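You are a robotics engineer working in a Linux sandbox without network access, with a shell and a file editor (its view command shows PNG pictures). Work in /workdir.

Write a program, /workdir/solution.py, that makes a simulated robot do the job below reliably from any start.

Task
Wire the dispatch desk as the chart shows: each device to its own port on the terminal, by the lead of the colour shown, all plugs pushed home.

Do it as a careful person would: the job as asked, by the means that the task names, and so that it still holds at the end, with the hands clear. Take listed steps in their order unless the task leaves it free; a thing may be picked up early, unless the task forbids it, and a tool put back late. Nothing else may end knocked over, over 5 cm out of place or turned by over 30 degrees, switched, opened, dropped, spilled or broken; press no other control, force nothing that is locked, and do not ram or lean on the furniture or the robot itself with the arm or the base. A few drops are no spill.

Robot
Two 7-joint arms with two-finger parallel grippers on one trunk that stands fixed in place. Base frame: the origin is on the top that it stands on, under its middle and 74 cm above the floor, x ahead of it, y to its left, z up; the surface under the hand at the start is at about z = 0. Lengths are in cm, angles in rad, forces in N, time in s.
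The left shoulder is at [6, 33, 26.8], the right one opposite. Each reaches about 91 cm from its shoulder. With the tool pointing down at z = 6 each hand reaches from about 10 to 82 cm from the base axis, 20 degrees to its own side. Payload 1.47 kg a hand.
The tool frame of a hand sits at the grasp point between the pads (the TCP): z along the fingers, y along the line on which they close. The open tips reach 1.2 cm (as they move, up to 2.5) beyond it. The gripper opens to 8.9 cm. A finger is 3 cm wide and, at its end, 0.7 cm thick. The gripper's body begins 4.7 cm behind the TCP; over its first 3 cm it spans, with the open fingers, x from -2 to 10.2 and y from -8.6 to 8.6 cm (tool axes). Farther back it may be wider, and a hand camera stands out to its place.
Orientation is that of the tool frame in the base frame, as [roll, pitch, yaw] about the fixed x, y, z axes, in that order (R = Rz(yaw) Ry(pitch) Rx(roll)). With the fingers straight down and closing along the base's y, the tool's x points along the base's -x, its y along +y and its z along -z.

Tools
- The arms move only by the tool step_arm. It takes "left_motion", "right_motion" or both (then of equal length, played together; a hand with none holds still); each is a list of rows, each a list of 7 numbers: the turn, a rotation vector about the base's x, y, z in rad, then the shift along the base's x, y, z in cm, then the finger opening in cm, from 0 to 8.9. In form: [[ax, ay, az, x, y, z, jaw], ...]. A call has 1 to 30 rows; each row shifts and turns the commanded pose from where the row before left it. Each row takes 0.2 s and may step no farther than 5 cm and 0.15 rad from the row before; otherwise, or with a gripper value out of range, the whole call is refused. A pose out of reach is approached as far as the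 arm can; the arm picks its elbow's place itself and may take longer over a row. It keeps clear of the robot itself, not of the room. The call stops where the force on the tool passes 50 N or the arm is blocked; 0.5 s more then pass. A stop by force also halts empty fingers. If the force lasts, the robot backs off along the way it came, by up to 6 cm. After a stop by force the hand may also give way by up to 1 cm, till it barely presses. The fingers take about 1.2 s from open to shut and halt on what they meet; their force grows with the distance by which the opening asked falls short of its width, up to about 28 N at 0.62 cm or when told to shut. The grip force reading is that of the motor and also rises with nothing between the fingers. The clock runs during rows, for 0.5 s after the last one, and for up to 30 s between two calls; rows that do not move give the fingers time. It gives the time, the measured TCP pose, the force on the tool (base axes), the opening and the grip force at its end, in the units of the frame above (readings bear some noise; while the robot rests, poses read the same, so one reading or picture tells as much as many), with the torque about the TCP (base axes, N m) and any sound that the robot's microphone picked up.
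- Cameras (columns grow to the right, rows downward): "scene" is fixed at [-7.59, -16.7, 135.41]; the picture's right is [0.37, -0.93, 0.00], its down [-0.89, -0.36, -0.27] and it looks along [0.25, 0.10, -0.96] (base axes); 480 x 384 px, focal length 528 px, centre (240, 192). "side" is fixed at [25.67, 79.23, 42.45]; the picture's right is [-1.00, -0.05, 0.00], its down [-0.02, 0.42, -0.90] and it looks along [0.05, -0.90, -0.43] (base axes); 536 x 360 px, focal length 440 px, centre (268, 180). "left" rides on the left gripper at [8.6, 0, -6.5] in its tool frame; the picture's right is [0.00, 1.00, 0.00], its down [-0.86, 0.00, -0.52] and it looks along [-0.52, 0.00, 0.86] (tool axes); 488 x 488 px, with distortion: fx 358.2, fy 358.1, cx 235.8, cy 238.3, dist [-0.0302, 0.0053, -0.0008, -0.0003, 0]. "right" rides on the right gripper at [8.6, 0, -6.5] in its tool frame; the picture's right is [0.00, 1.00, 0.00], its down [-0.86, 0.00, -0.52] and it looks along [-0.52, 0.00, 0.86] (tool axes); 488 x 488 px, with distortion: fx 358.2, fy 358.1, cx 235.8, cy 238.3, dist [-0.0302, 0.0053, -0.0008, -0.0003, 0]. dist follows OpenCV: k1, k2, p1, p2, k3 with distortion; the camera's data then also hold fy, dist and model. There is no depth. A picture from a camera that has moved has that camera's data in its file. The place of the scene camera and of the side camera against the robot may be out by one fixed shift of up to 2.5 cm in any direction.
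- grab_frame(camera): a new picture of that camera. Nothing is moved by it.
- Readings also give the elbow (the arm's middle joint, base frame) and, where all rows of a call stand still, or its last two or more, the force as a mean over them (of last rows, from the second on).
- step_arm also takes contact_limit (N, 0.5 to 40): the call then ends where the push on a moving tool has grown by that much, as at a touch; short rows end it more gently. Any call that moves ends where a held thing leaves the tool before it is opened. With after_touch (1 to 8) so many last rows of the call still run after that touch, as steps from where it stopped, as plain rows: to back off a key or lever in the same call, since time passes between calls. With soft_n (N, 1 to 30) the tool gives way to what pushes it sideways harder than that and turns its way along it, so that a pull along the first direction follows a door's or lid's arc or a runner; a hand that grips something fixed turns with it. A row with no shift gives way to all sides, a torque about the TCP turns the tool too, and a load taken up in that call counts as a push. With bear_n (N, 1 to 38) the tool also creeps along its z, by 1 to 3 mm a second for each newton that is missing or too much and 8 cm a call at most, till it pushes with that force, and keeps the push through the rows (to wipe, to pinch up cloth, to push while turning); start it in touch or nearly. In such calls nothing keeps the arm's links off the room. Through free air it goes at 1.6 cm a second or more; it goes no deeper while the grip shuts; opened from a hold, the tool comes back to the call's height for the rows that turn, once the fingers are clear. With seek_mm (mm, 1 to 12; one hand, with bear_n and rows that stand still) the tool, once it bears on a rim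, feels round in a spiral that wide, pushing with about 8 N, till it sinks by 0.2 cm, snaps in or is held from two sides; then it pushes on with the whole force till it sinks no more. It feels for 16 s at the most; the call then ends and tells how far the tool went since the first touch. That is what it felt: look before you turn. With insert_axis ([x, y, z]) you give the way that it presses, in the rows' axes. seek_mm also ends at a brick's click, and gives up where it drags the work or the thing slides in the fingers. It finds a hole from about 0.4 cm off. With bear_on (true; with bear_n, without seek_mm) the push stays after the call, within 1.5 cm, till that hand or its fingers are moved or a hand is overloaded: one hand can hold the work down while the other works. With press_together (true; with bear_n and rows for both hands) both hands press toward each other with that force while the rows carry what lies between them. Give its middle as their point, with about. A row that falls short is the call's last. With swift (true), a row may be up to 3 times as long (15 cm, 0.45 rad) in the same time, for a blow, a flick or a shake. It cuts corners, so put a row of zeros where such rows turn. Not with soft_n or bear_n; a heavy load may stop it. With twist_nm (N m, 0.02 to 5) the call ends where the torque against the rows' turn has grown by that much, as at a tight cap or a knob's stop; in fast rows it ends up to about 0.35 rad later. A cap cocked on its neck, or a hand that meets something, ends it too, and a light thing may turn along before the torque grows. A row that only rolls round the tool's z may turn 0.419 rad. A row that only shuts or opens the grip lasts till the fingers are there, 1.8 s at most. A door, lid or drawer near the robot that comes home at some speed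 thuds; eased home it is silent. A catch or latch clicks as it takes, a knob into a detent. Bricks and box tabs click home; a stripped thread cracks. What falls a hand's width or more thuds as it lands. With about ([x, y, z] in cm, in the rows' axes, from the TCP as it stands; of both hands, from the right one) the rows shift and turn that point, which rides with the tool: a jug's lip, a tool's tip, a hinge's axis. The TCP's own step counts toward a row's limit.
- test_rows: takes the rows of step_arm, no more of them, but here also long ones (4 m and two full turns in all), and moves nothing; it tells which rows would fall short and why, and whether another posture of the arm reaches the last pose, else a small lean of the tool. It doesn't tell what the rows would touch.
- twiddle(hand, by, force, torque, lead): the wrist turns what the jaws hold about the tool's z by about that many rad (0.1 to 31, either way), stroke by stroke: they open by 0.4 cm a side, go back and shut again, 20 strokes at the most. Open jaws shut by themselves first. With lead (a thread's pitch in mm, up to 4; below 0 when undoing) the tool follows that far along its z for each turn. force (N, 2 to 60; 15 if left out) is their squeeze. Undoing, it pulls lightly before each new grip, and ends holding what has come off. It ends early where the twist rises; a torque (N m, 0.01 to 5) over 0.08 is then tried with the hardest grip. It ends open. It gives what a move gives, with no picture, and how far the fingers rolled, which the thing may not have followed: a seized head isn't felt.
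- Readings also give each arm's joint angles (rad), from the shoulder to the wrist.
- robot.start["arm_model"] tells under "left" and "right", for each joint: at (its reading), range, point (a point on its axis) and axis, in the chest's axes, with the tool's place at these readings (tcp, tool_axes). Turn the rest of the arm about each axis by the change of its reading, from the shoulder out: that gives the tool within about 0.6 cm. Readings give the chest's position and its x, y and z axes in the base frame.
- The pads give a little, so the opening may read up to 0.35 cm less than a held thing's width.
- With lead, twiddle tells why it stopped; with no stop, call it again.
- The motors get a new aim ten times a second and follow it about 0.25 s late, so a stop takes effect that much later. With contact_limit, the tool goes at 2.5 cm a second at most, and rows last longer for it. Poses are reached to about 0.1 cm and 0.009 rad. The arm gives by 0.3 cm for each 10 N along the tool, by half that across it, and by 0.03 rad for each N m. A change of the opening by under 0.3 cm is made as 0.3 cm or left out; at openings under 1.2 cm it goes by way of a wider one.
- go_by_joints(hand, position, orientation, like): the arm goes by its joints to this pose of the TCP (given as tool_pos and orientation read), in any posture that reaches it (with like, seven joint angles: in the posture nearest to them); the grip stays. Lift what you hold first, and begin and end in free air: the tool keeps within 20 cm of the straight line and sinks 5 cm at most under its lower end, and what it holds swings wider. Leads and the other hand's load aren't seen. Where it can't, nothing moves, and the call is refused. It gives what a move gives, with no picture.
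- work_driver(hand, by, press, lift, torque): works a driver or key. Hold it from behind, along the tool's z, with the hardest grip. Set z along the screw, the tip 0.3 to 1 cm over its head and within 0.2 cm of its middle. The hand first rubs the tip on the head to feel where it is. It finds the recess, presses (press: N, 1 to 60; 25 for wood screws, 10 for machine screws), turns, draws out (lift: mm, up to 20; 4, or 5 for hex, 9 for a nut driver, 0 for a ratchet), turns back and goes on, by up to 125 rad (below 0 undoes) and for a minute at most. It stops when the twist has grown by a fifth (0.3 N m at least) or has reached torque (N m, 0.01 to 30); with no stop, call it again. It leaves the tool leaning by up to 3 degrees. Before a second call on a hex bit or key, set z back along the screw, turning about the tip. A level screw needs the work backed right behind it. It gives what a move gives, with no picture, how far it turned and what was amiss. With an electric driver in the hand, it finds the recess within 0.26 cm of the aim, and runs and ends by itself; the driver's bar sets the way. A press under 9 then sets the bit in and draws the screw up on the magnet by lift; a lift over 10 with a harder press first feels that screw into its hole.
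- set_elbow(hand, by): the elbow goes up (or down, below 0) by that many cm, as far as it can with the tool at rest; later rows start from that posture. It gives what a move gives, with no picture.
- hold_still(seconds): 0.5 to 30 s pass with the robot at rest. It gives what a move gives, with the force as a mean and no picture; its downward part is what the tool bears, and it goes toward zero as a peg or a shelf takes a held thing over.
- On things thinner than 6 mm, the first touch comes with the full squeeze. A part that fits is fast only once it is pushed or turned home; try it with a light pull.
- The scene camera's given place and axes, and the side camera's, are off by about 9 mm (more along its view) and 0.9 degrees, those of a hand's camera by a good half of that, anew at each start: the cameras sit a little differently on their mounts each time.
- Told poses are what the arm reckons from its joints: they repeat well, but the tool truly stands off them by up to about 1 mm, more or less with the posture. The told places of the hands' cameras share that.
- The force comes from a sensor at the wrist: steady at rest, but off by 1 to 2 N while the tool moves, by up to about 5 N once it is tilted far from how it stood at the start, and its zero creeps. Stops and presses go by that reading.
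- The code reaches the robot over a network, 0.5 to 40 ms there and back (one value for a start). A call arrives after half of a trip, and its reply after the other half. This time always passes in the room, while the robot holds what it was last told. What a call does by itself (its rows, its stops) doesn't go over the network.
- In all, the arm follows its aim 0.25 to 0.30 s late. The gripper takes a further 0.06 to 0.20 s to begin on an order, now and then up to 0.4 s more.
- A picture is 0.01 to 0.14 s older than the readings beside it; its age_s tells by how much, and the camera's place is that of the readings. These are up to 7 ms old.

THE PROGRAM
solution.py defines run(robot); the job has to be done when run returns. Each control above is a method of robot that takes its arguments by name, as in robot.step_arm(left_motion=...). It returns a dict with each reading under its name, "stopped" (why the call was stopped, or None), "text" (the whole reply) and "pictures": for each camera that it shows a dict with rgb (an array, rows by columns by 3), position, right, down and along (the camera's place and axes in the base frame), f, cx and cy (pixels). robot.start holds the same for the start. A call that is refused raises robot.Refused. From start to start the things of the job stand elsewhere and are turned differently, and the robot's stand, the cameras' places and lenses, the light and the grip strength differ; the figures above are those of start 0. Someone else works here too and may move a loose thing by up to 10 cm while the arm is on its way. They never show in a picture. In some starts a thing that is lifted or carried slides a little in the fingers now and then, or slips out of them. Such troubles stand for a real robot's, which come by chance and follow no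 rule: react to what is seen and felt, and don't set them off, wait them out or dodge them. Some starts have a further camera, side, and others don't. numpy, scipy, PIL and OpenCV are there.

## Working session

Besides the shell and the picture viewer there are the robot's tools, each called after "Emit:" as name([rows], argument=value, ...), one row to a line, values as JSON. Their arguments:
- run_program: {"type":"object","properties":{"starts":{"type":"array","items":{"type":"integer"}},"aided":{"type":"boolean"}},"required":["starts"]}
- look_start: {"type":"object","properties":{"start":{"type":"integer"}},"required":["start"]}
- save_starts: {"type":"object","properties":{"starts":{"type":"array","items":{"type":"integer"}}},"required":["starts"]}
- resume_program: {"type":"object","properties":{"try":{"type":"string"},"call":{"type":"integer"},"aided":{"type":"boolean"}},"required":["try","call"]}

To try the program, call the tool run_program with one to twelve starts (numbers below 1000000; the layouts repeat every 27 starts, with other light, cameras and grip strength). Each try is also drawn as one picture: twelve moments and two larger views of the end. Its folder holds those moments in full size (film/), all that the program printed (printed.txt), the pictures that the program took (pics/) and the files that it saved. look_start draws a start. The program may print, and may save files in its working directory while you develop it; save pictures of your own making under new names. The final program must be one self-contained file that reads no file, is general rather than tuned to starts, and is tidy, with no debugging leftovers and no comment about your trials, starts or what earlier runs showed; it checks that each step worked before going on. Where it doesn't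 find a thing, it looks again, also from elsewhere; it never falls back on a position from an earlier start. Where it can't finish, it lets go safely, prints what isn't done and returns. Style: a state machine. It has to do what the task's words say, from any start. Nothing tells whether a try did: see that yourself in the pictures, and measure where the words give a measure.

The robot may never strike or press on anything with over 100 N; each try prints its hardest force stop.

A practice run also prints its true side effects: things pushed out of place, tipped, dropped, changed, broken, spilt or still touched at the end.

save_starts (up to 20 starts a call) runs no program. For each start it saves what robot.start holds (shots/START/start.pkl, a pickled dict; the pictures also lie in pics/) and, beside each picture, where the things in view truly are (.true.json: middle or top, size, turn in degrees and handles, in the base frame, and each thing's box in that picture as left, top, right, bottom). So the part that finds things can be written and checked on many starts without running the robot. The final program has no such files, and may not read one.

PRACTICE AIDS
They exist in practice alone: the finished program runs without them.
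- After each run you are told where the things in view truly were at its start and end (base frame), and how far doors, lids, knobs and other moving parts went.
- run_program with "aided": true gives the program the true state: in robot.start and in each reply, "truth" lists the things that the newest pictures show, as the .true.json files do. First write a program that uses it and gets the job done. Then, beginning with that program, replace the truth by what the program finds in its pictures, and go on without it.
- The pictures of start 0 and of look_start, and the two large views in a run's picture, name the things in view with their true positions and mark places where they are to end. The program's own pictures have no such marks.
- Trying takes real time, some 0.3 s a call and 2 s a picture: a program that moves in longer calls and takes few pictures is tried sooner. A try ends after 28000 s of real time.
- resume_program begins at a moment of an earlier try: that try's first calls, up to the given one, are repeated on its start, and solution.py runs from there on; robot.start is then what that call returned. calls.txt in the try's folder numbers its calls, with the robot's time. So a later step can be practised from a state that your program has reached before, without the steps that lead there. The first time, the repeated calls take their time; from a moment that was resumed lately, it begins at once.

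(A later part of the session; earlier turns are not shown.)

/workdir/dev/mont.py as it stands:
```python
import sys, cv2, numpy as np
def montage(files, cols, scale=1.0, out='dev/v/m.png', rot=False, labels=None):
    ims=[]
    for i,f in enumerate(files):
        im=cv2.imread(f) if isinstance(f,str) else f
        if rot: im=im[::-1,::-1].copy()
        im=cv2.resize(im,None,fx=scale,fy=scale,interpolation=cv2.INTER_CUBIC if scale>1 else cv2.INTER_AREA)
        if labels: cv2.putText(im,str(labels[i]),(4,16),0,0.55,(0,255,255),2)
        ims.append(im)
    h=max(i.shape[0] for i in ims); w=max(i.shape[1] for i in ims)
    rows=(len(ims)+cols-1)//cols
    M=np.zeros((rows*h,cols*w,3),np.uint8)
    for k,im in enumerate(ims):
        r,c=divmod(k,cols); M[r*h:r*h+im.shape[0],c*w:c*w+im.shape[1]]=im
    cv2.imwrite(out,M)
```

View /workdir/dev/v/a.png

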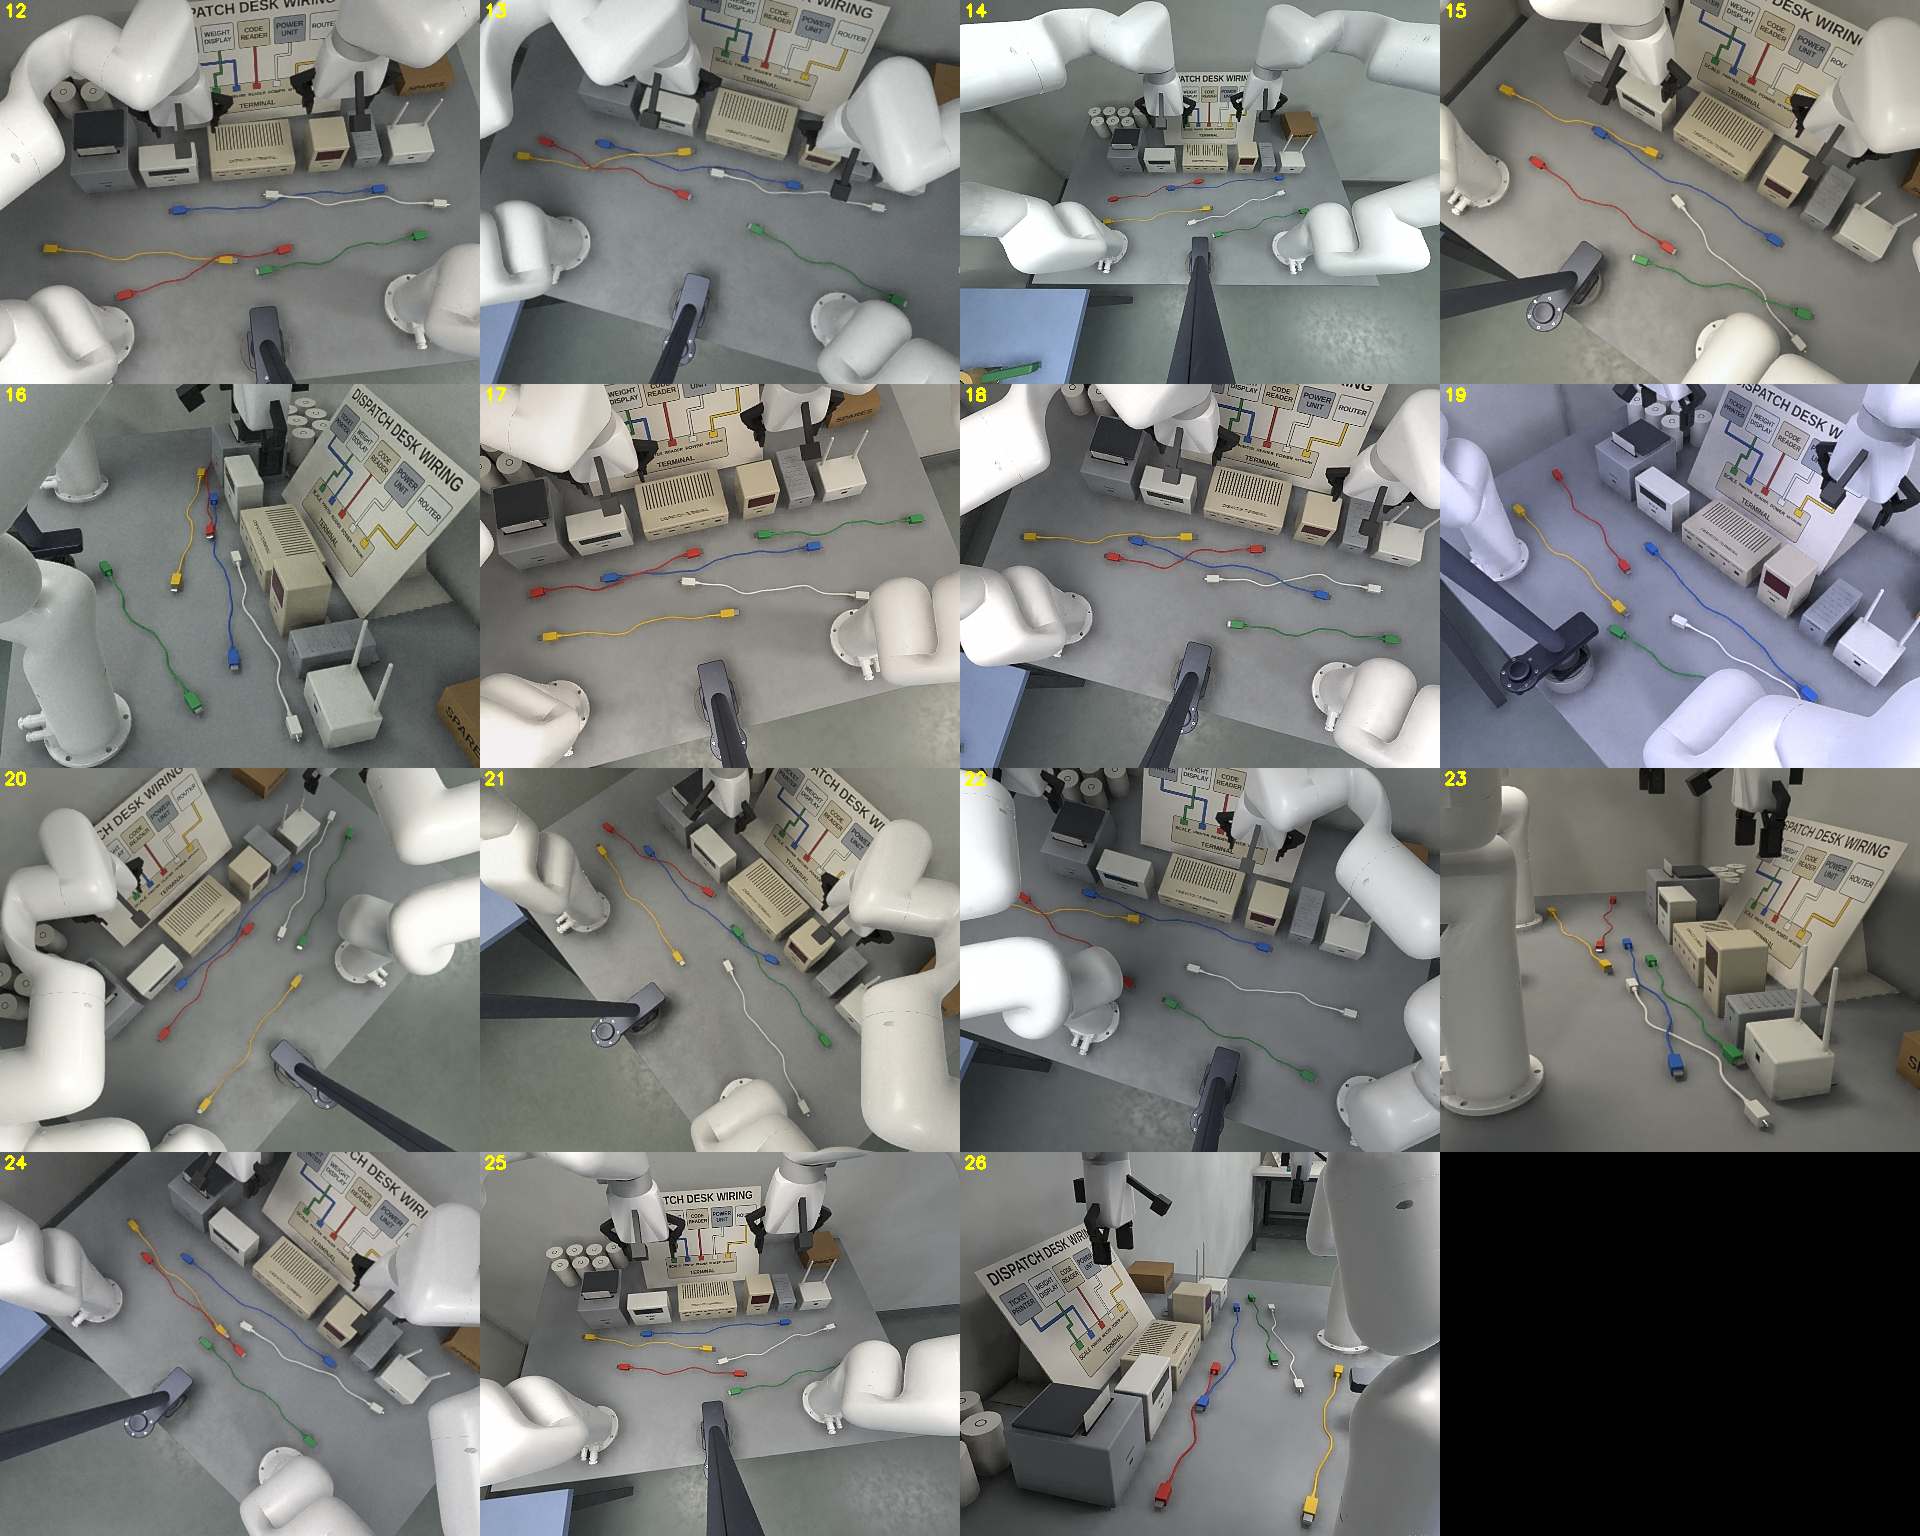

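View /workdir/dev/v/c.png

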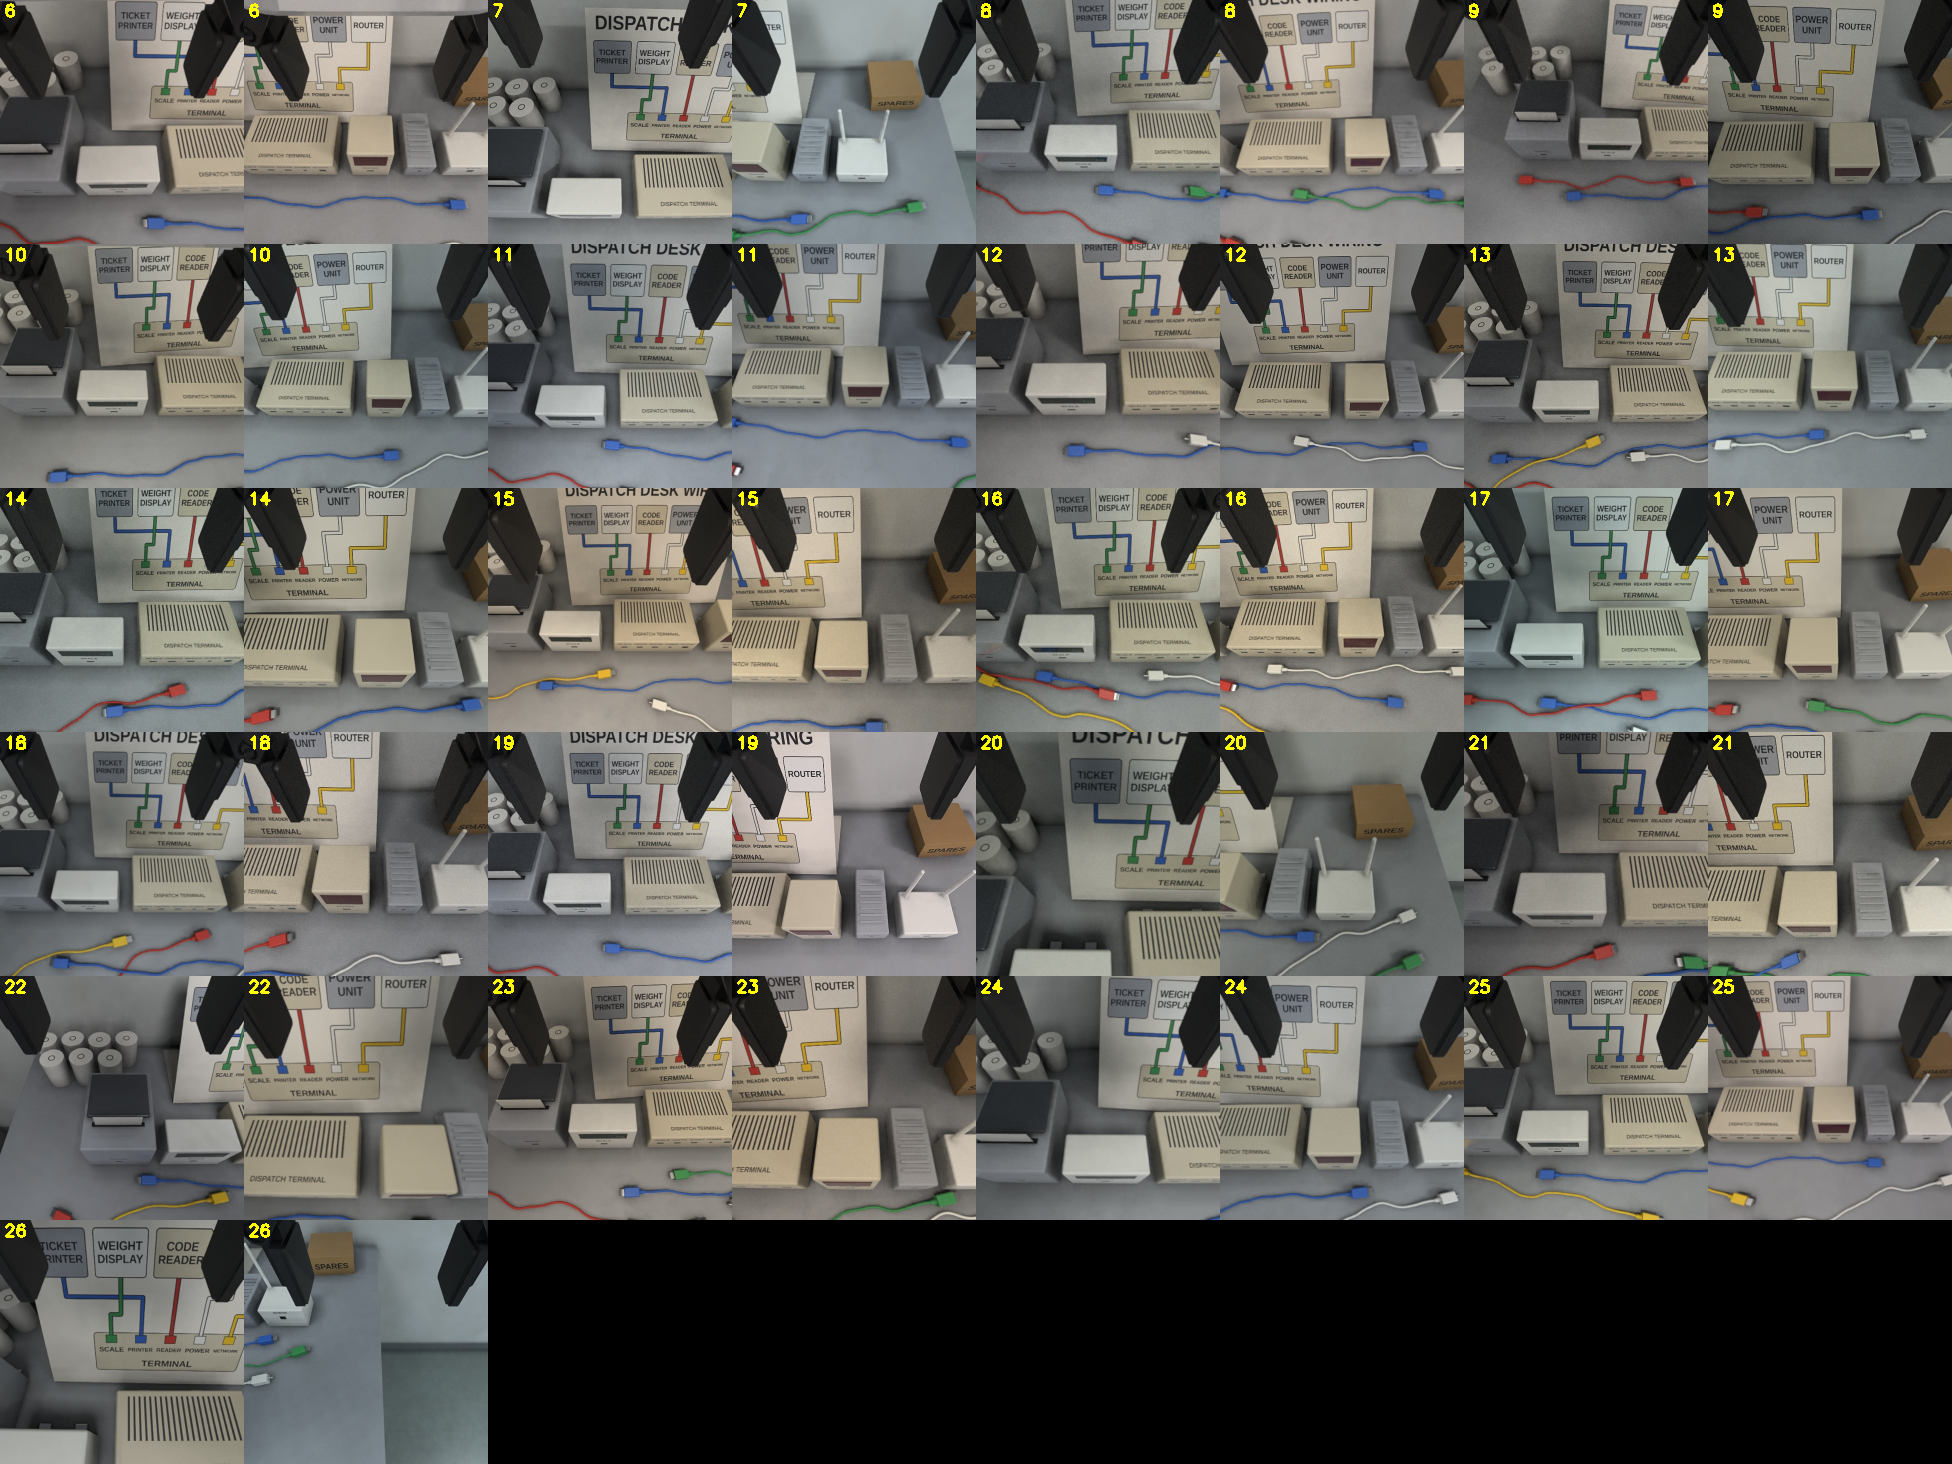

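```bash
cd /workdir; cat > dev/base.py <<'E'
import time, pickle, os
import numpy as np, cv2
from scipy.spatial.transform import Rotation as Rot

def tool_R(yaw=0.0, lean=0.0):
    down = np.diag([-1.0, 1.0, -1.0])
    return Rot.from_euler('z', yaw).as_matrix() @ Rot.from_euler('y', -lean).as_matrix() @ down

class H:
    def __init__(s, robot):
        s.r = robot; s.last = robot.start; s.n = 0
        s.jaw = {h: s.last[h + '_gripper_width'] for h in ('left', 'right')}
    def pose(s, h):
        return np.array(s.last[h + '_tool_pos'], float), Rot.from_euler('xyz', s.last[h + '_orientation']).as_matrix()
    def rows(s, h, p, R, jaw=None, step=4.0, turn=0.12):
        p0, R0 = s.pose(h)
        if jaw is not None: s.jaw[h] = jaw
        d = np.array(p, float) - p0; w = Rot.from_matrix(R @ R0.T).as_rotvec()
        n = max(1, int(np.ceil(max(np.linalg.norm(d) / step, np.linalg.norm(w) / turn))))
        return [[*map(float, w / n), *map(float, d / n), float(min(8.9, s.jaw[h]))]] * n
    def step(s, h, rows, **kw):
        t = time.time()
        for i in range(0, len(rows), 30):
            s.last = s.r.step_arm(**{h + '_motion': rows[i:i + 30]}, **kw)
            if s.last['stopped']: break
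        l = s.last
        print(f"[{l['clock']}] {h} pos {l[h+'_tool_pos']} ori {l[h+'_orientation']} F {l[h+'_ft_force']} T {l[h+'_ft_torque']} w {l[h+'_gripper_width']} g {l[h+'_grasp_force']} stop={l['stopped']} real {time.time()-t:.1f}")
        return l
    def go(s, h, p, R, jaw=None, step=4.0, turn=0.12, **kw):
        return s.step(h, s.rows(h, p, R, jaw, step, turn), **kw)
    def snap(s, cam, name):
        t = time.time()
        r = s.r.grab_frame(camera=cam)
        pic = dict(r['pictures'][cam])
        d = dict(pic=pic, state={k: v for k, v in s.last.items() if k not in ('pictures',)}, truth=r.get('truth'))
        pickle.dump(d, open(f'{name}.pkl', 'wb'))
        cv2.imwrite(f'{name}.png', pic['rgb'][..., ::-1])
        print('snap', name, 'real %.1f' % (time.time() - t))
        return pic
E
cat dev/base.py > solution.py; cat >> solution.py <<'E'

def run(robot):
    print(os.getcwd(), [m for m in dir(robot) if not m.startswith('_')])
    h = H(robot)
    r = h.go('right', [30, -35, 30], tool_R())
    print(r['text']); print(type(r), list(r.keys()), type(r['pictures']), list(r['pictures']))
    r = robot.grab_frame(camera='right'); print(r['text']); print(list(r.keys()))
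    lean = np.radians(15)
    h.go('left', [32, 32, 20], tool_R(0, lean))
    for y in (32, 16, 2, -6):
        h.go('left', [36, y, 8], tool_R(0, lean))
        h.snap('left', f'front_l_{y}')
    h.go('left', [32, 30, 25], tool_R(0, 0))
    h.go('right', [32, -38, 20], tool_R(0, lean))
    for y in (-38, -28, -19, -6):
        h.go('right', [36, y, 8], tool_R(0, lean))
        h.snap('right', f'front_r_{y}')
    h.go('right', [30, -20, 20], tool_R(0, 0))
    print(robot.test_rows(left_motion=[[0,0,1.5,-10,5,-20,8.9]]))
    r = h.go('left', [22.7, 34.6, 20], tool_R(np.pi/2, 0))
    h.go('left', [22.7, 34.6, 5], tool_R(np.pi/2, lean))
    h.snap('left', 'yellow_back')
    h.go('left', [32.4, 26, 5], tool_R(np.pi/2, lean))
    h.snap('left', 'red_back')
    h.go('left', [32.4, 26, 20], tool_R(0, 0))
    h.go('left', [30, 26, 20], tool_R(-np.pi/2, 0))
    h.go('left', [22.7, 36, 5], tool_R(-np.pi/2, lean))
    h.snap('left', 'yellow_front')
    h.go('left', [31, 28, 5], tool_R(-np.pi/2, lean))
    h.snap('left', 'red_front')
    h.go('left', [31, 4, 5], tool_R(-np.pi/2, lean))
    h.snap('left', 'white_front')
    h.snap('side', 'side'); h.snap('scene', 'scene')
E
```

```text
(no output)
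```

Emit:
run_program(starts=[0], aided=true)

```text
start 0: the program ran to its end; ended at 39 s after 38 calls; force stops 1, the hardest at 50 N; side effects: none; picture: runs/003_start0/film.png
truly, at the start (base frame, cm): blue lead middle [33.5, -5.5, 0.5]; blue plug middle [35.4, 17.7, 0.8], turned -6.0 degrees; blue plug middle [30.3, -28.5, 0.8], turned 171.0 degrees; green lead middle [17.1, -25.1, 0.3]; green plug middle [14.7, -7.3, 0.8], turned 8.0 degrees; green plug middle [19.5, -42.9, 0.8], turned -172.0 degrees; red lead middle [34.5, 8.3, 0.3]; red plug middle [32.4, 26.0, 0.8], turned 6.0 degrees; red plug middle [36.4, -9.5, 0.8], turned -175.0 degrees; white lead middle [32.3, -16.5, 0.3]; white plug middle [31.5, 2.5, 0.8], turned -6.0 degrees; white plug middle [32.6, -35.4, 0.8], turned 170.0 degrees; yellow lead middle [21.5, 15.0, 0.3]; yellow plug middle [22.7, 34.6, 0.8], turned -4.0 degrees; yellow plug middle [20.2, -4.6, 0.8], turned 176.0 degrees; wiring chart middle [64.2, -3.5, 13.3], turned -92.0 degrees
truly, at the end (base frame, cm): blue lead middle [33.5, -5.5, 0.5]; blue plug middle [30.3, -28.5, 0.8], turned 171.0 degrees; green lead middle [17.1, -25.1, 0.3]; green plug middle [14.7, -7.3, 0.8], turned 8.0 degrees; green plug middle [19.5, -42.9, 0.8], turned -172.0 degrees; red lead middle [34.5, 8.3, 0.3]; red plug middle [32.4, 26.0, 0.8], turned 6.0 degrees; red plug middle [36.4, -9.5, 0.8], turned -175.0 degrees; white lead middle [32.3, -16.5, 0.3]; white plug middle [31.5, 2.5, 0.8], turned -6.0 degrees; white plug middle [32.6, -35.4, 0.8], turned 170.0 degrees; yellow lead middle [21.5, 15.0, 0.3]; yellow plug middle [22.7, 34.6, 0.8], turned -4.0 degrees; yellow plug middle [20.2, -4.6, 0.8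], turned 176.0 degrees; wiring chart middle [64.2, -3.5, 13.3], turned -92.0 degrees; ticket roll middle [62.0, 34.0, 4.0], turned -90.0 degrees
ntre': [36.4, -9.5, 0.8], 'size': [1.7, 1.6, 4.9], 'yaw': -175.0, 'tilt': 90, 'foot_top_z': [0.0, 1.6]}, {'name': 'white lead', 'centre': [32.3, -16.5, 0.3], 'corners': [[31.3, 0.2, 0.8], [33.0, -33.2, 0.8], [33.0, -33.2, 0.8], [31.3, 0.2, 0.8]], 'top_z': 0.8}, {'name': 'white plug', 'centre': [31.5, 2.5, 0.8], 'size': [1.7, 1.6, 5.0], 'yaw': -6.0, 'tilt': 90, 'foot_top_z': [0.0, 1.6]}, {'name': 'white plug', 'centre': [32.6, -35.4, 0.8], 'size': [1.7, 1.6, 5.0], 'yaw': 170.0, 'tilt': 90, 'foot_top_z': [0.0, 1.6]}, {'name': 'yellow lead', 'centre': [21.5, 15.0, 0.3], 'corners': [[22.5, 32.2, 0.8], [20.4, -2.2, 0.8], [20.4, -2.2, 0.8], [22.5, 32.2, 0.8]], 'top_z': 0.8}, {'name': 'yellow plug', 'centre': [22.7, 34.6, 0.8], 'size': [1.7, 1.6, 5.3], 'yaw': -4.0, 'tilt': 90, 'foot_top_z': [0.0, 1.6]}, {'name': 'yellow plug', 'centre': [20.2, -4.6, 0.8], 'size': [1.7, 1.6, 5.3], 'yaw': 176.0, 'tilt': 90, 'foot_top_z': [0.0, 1.6]}, {'name': 'ticket roll', 'centre': [62.0, 34.0, 4.0], 'size': [5.8, 5.8, 8.0], 'yaw': -90.0, 'tilt': 0, 'foot_top_z': [0.0, 8.0]}], 'pictures': {}}
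[23.9] left pos [22.75, 34.59, 20.11] ori [-3.14, 0.005, -1.569] F [-0.1, 0.0, -0.3] T [0.01, -0.01, 0.01] w 8.88 g 0.0 stop=None real 4.9
[26.3] left pos [22.68, 34.57, 4.94] ori [3.133, 0.258, -1.578] F [0.3, 0.2, 0.1] T [-0.04, 0.05, 0.01] w 8.88 g 0.2 stop=None real 3.9
snap yellow_back real 1.1
[27.8] left pos [30.47, 27.73, 5.06] ori [3.137, 0.269, -1.569] F [-2.0, 0.0, 0.9] T [-0.06, -0.2, -0.07] w 8.88 g 0.0 stop=stopped in row 4 (left hand): the force on the tool passed its limit at 50 N (the readings are from after the stop); the commanded pose is now the measured one real 2.1
snap red_back real 0.9
[31.2] left pos [32.44, 26.13, 20.02] ori [-3.141, 0.0, 3.135] F [-0.2, 0.0, -0.3] T [0.01, -0.03, 0.01] w 8.88 g 0.1 stop=None real 3.9
[34.6] left pos [30.14, 25.85, 20.07] ori [-3.138, 0.002, 1.628] F [0.1, 0.3, -0.3] T [-0.04, 0.02, 0.01] w 8.88 g 0.1 stop=None real 4.1
[36.2] left pos [29.88, 25.81, 19.94] ori [-3.138, 0.0, 1.63] F [0.0, 0.0, -0.1] T [-0.01, 0.01, 0.01] w 8.88 g 0.0 stop=None real 2.4
snap yellow_front real 1.0
[37.0] left pos [29.87, 25.83, 19.83] ori [-3.138, 0.0, 1.632] F [0.1, 0.0, -0.2] T [-0.01, 0.03, 0.01] w 8.88 g 0.0 stop=None real 1.2
snap red_front real 0.9
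[39.0] left pos [30.95, 4.0, 4.97] ori [-3.14, 0.256, 1.571] F [-0.2, 0.2, 0.0] T [-0.05, -0.02, 0.02] w 8.88 g 0.1 stop=None real 3.3
snap white_front real 1.0
snap side real 0.7
snap scene real 0.5
```

```bash
cd /workdir; ls runs/003_start0 runs/003_start0/*/ | head -150; cut -c1-420 runs/003_start0/printed.txt; cat runs/003_start0/calls.txt | cut -c1-200
```

```text
runs/003_start0:
calls.txt
film
film.png
front_l_-6.pkl
front_l_-6.png
front_l_16.pkl
front_l_16.png
front_l_2.pkl
front_l_2.png
front_l_32.pkl
front_l_32.png
front_r_-19.pkl
front_r_-19.png
front_r_-28.pkl
front_r_-28.png
front_r_-38.pkl
front_r_-38.png
front_r_-6.pkl
front_r_-6.png
pics
printed.txt
red_back.pkl
red_back.png
red_front.pkl
red_front.png
scene.pkl
scene.png
side.pkl
side.png
solution.py
white_front.pkl
white_front.png
yellow_back.pkl
yellow_back.png
yellow_front.pkl
yellow_front.png

runs/003_start0/film/:
00_0s.png
01_5s.png
02_5s.png
03_13s.png
04_19s.png
05_19s.png
06_26s.png
07_26s.png
08_35s.png
09_39s.png
10_39s.png
11_39s.png

runs/003_start0/pics/:
000_left.json
000_left.png
000_right.json
000_right.png
000_scene.json
000_scene.png
000_side.json
000_side.png
002_right.json
002_right.png
006_left.json
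006_left.png
008_left.json
008_left.png
010_left.json
010_left.png
012_left.json
012_left.png
017_right.json
017_right.png
019_right.json
019_right.png
021_right.json
021_right.png
024_right.json
024_right.png
030_left.json
030_left.png
032_left.json
032_left.png
037_left.json
037_left.png
039_left.json
039_left.png
041_left.json
041_left.png
042_side.json
042_side.png
043_scene.json
043_scene.png
/workdir/runs/003_start0 ['Refused', 'start']
[1.8] right pos [29.91, -35.05, 29.99] ori [3.14, 0.004, 3.141] F [0.2, 0.1, 0.1] T [-0.02, 0.03, -0.01] w 8.88 g 0.0 stop=None real 2.7
clock: 1.8
left_tool_pos: [44.11, 13.99, 26.63]
left_orientation: [-3.141, 0.0, -3.141]
left_ft_force: [-0.1, -0.1, 0.0]
left_ft_torque: [0.01, -0.02, 0.0]
left_gripper_width: 8.88
left_grasp_force: 0.1
left_joint angles: [0.698, -0.173, -0.22, 2.112, -0.04, 1.199, -2.646]
left_elbow: [6.7, 33.92, 56.51]
right_tool_pos: [29.91, -35.05, 29.99]
right_orientation: [3.14, 0.004, 3.141]
right_ft_force: [0.2, 0.1, 0.1]
right_ft_torque: [-0.02, 0.03, -0.01]
right_gripper_width: 8.88
right_grasp_force: 0.0
right_joint angles: [1.014, -1.166, -0.6, 2.463, -0.557, 1.737, -2.498]
right_elbow: [-4.78, -56.02, 42.29]
right joints allow a turn about the tool's z of: [6.283, -1.571]
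chest position: [-0.0, 0.0, 26.79]
chest axes: [[1.0, -0.0001, 0.0], [0.0001, 1.0, 0.0], [0.0, 0.0, 1.0]]
<class 'dict'> ['stopped', 'text', 'clock', 'left_tool_pos', 'left_orientation', 'left_ft_force', 'left_ft_torque', 'left_gripper_width', 'left_grasp_force', 'left_joint angles', 'left_elbow', 'right_tool_pos', 'right_orientation', 'right_ft_force', 'right_ft_torque', 'right_gripper_width', 'right_grasp_force', 'right_joint angles', 'right_elbow', "right joints allow a turn about the tool's z of", 'chest position', '
taken
['stopped', 'text', 'taken', 'truth', 'pictures']
[3.7] left pos [31.94, 31.96, 20.04] ori [-3.14, 0.263, 3.14] F [0.2, 0.1, 0.0] T [-0.01, 0.04, 0.01] w 8.88 g 0.2 stop=None real 2.8
[5.1] left pos [35.97, 32.04, 8.0] ori [-3.14, 0.258, 3.14] F [-0.1, 0.0, -0.5] T [-0.01, -0.04, 0.01] w 8.88 g 0.1 stop=None real 2.1
snap front_l_32 real 1.1
[7.5] left pos [36.11, 16.04, 7.98] ori [3.136, 0.262, -3.14] F [-0.3, 0.1, -0.1] T [-0.01, -0.04, 0.0] w 8.88 g 0.0 stop=None real 2.6
snap front_l_16 real 0.9
[8.9] left pos [35.95, 1.93, 8.02] ori [3.142, 0.264, -3.136] F [-0.2, 0.1, -0.1] T [-0.03, -0.03, 0.0] w 8.88 g 0.0 stop=None real 2.2
snap front_l_2 real 0.9
[9.9] left pos [36.0, -5.92, 7.98] ori [-3.141, 0.263, 3.138] F [-0.1, 0.4, -0.1] T [-0.06, -0.01, 0.0] w 8.88 g 0.0 stop=None real 1.2
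snap front_l_-6 real 0.9
[12.6] left pos [31.97, 29.99, 24.99] ori [-3.138, 0.002, 3.14] F [0.2, 0.0, -0.4] T [-0.01, 0.06, 0.0] w 8.88 g 0.0 stop=None real 3.3
[13.8] right pos [32.01, -38.0, 20.02] ori [3.142, 0.257, -3.142] F [-0.2, -0.5, 0.1] T [0.07, -0.01, 0.02] w 8.88 g 0.1 stop=None real 1.8
[15.1] right pos [36.01, -38.05, 7.98] ori [3.138, 0.26, 3.142] F [-0.2, -0.4, 0.4] T [0.06, -0.01, 0.02] w 8.88 g 0.1 stop=None real 1.6
snap front_r_-38 real 0.9
[16.3] right pos [36.02, -27.97, 8.03] ori [-3.136, 0.264, 3.142] F [-0.4, -0.1, 0.0] T [0.03, -0.05, 0.02] w 8.88 g 0.0 stop=None real 1.7
snap front_r_-28 real 0.9
[17.6] right pos [35.99, -18.95, 8.0] ori [-3.14, 0.262, 3.142] F [-0.1, -0.1, 0.2] T [0.04, 0.0, 0.01] w 8.88 g 0.0 stop=None real 1.4
snap front_r_-19 real 0.9
[18.9] right pos [36.03, -5.97, 8.02] ori [-3.14, 0.26, 3.14] F [-0.2, 0.0, 0.0] T [0.01, -0.03, 0.01] w 8.88 g 0.0 stop=None real 2.1
snap front_r_-6 real 1.2
[20.5] right pos [29.94, -20.09, 20.01] ori [3.133, 0.01, -3.14] F [0.1, 0.1, 0.2] T [-0.02, 0.03, 0.01] w 8.88 g 0.1 stop=None real 1.9
{'stopped': None, 'text': 'left hand would fall short: row 1 (row 1: joint 2, 4 at its end (1 is at the shoulder); short by 0.9 cm and 0.052 rad; another posture of the arm reaches the last pose)', 'left hand would fall short': 'row 1 (row 1: joint 2, 4 at its end (1 is at the shoulder); short by 0.9 cm and 0.052 rad; another posture of the arm reaches the last pose)', 'truth': [{'name': 'blue lead', 'centre': [33.5,
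[23.9] left pos [22.75, 34.59, 20.11] ori [-3.14, 0.005, -1.569] F [-0.1, 0.0, -0.3] T [0.01, -0.01, 0.01] w 8.88 g 0.0 stop=None real 4.9
[26.3] left pos [22.68, 34.57, 4.94] ori [3.133, 0.258, -1.578] F [0.3, 0.2, 0.1] T [-0.04, 0.05, 0.01] w 8.88 g 0.2 stop=None real 3.9
snap yellow_back real 1.1
[27.8] left pos [30.47, 27.73, 5.06] ori [3.137, 0.269, -1.569] F [-2.0, 0.0, 0.9] T [-0.06, -0.2, -0.07] w 8.88 g 0.0 stop=stopped in row 4 (left hand): the force on the tool passed its limit at 50 N (the readings are from after the stop); the commanded pose is now the measured one real 2.1
snap red_back real 0.9
[31.2] left pos [32.44, 26.13, 20.02] ori [-3.141, 0.0, 3.135] F [-0.2, 0.0, -0.3] T [0.01, -0.03, 0.01] w 8.88 g 0.1 stop=None real 3.9
[34.6] left pos [30.14, 25.85, 20.07] ori [-3.138, 0.002, 1.628] F [0.1, 0.3, -0.3] T [-0.04, 0.02, 0.01] w 8.88 g 0.1 stop=None real 4.1
[36.2] left pos [29.88, 25.81, 19.94] ori [-3.138, 0.0, 1.63] F [0.0, 0.0, -0.1] T [-0.01, 0.01, 0.01] w 8.88 g 0.0 stop=None real 2.4
snap yellow_front real 1.0
[37.0] left pos [29.87, 25.83, 19.83] ori [-3.138, 0.0, 1.632] F [0.1, 0.0, -0.2] T [-0.01, 0.03, 0.01] w 8.88 g 0.0 stop=None real 1.2
snap red_front real 0.9
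[39.0] left pos [30.95, 4.0, 4.97] ori [-3.14, 0.256, 1.571] F [-0.2, 0.2, 0.0] T [-0.05, -0.02, 0.02] w 8.88 g 0.1 stop=None real 3.3
snap white_front real 1.0
snap side real 0.7
snap scene real 0.5
1 1.8 s step_arm
2 1.8 s grab_frame
3 3.7 s step_arm
4 5.1 s step_arm
5 5.1 s grab_frame
6 7.5 s step_arm
7 7.5 s grab_frame
8 8.9 s step_arm
9 8.9 s grab_frame
10 9.9 s step_arm
11 9.9 s grab_frame
12 12.6 s step_arm
13 13.8 s step_arm
14 15.1 s step_arm
15 15.2 s grab_frame
16 16.3 s step_arm
17 16.4 s grab_frame
18 17.6 s step_arm
19 17.6 s grab_frame
20 18.9 s step_arm
21 18.9 s grab_frame
22 20.5 s step_arm
23 20.6 s test_rows
24 23.9 s step_arm
25 26.3 s step_arm
26 26.3 s grab_frame
27 27.8 s step_arm
28 27.9 s grab_frame
29 31.2 s step_arm
30 34.6 s step_arm
31 36.2 s step_arm
32 36.2 s grab_frame
33 37.0 s step_arm
34 37.0 s grab_frame
35 39.0 s step_arm
36 39.0 s grab_frame
37 39.1 s grab_frame
38 39.1 s grab_frame
```

View /workdir/runs/003_start0/film.png

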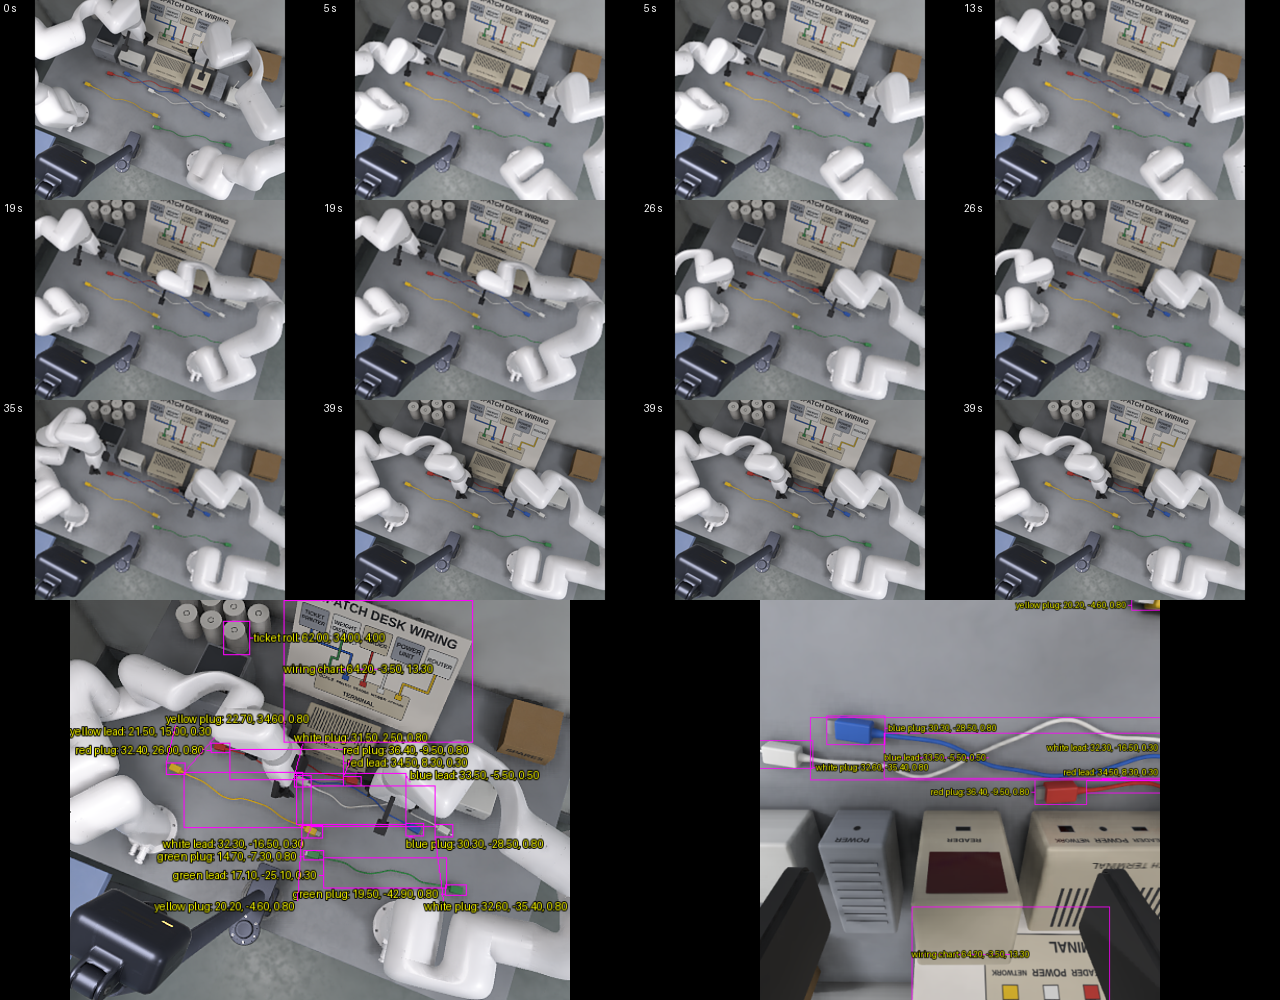

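```bash
cd /workdir; python3 -c "
import sys; sys.path.insert(0,'dev')
from mont import *
d='runs/003_start0/'
n=['front_l_32','front_l_16','front_l_2','front_l_-6','front_r_-6','front_r_-19','front_r_-28','front_r_-38','yellow_back','red_back','white_front','red_front']
montage([d+k+'.png' for k in n],4,1.0,'dev/v/a.png',rot=True,labels=n)
"
```

```text
(no output)
```

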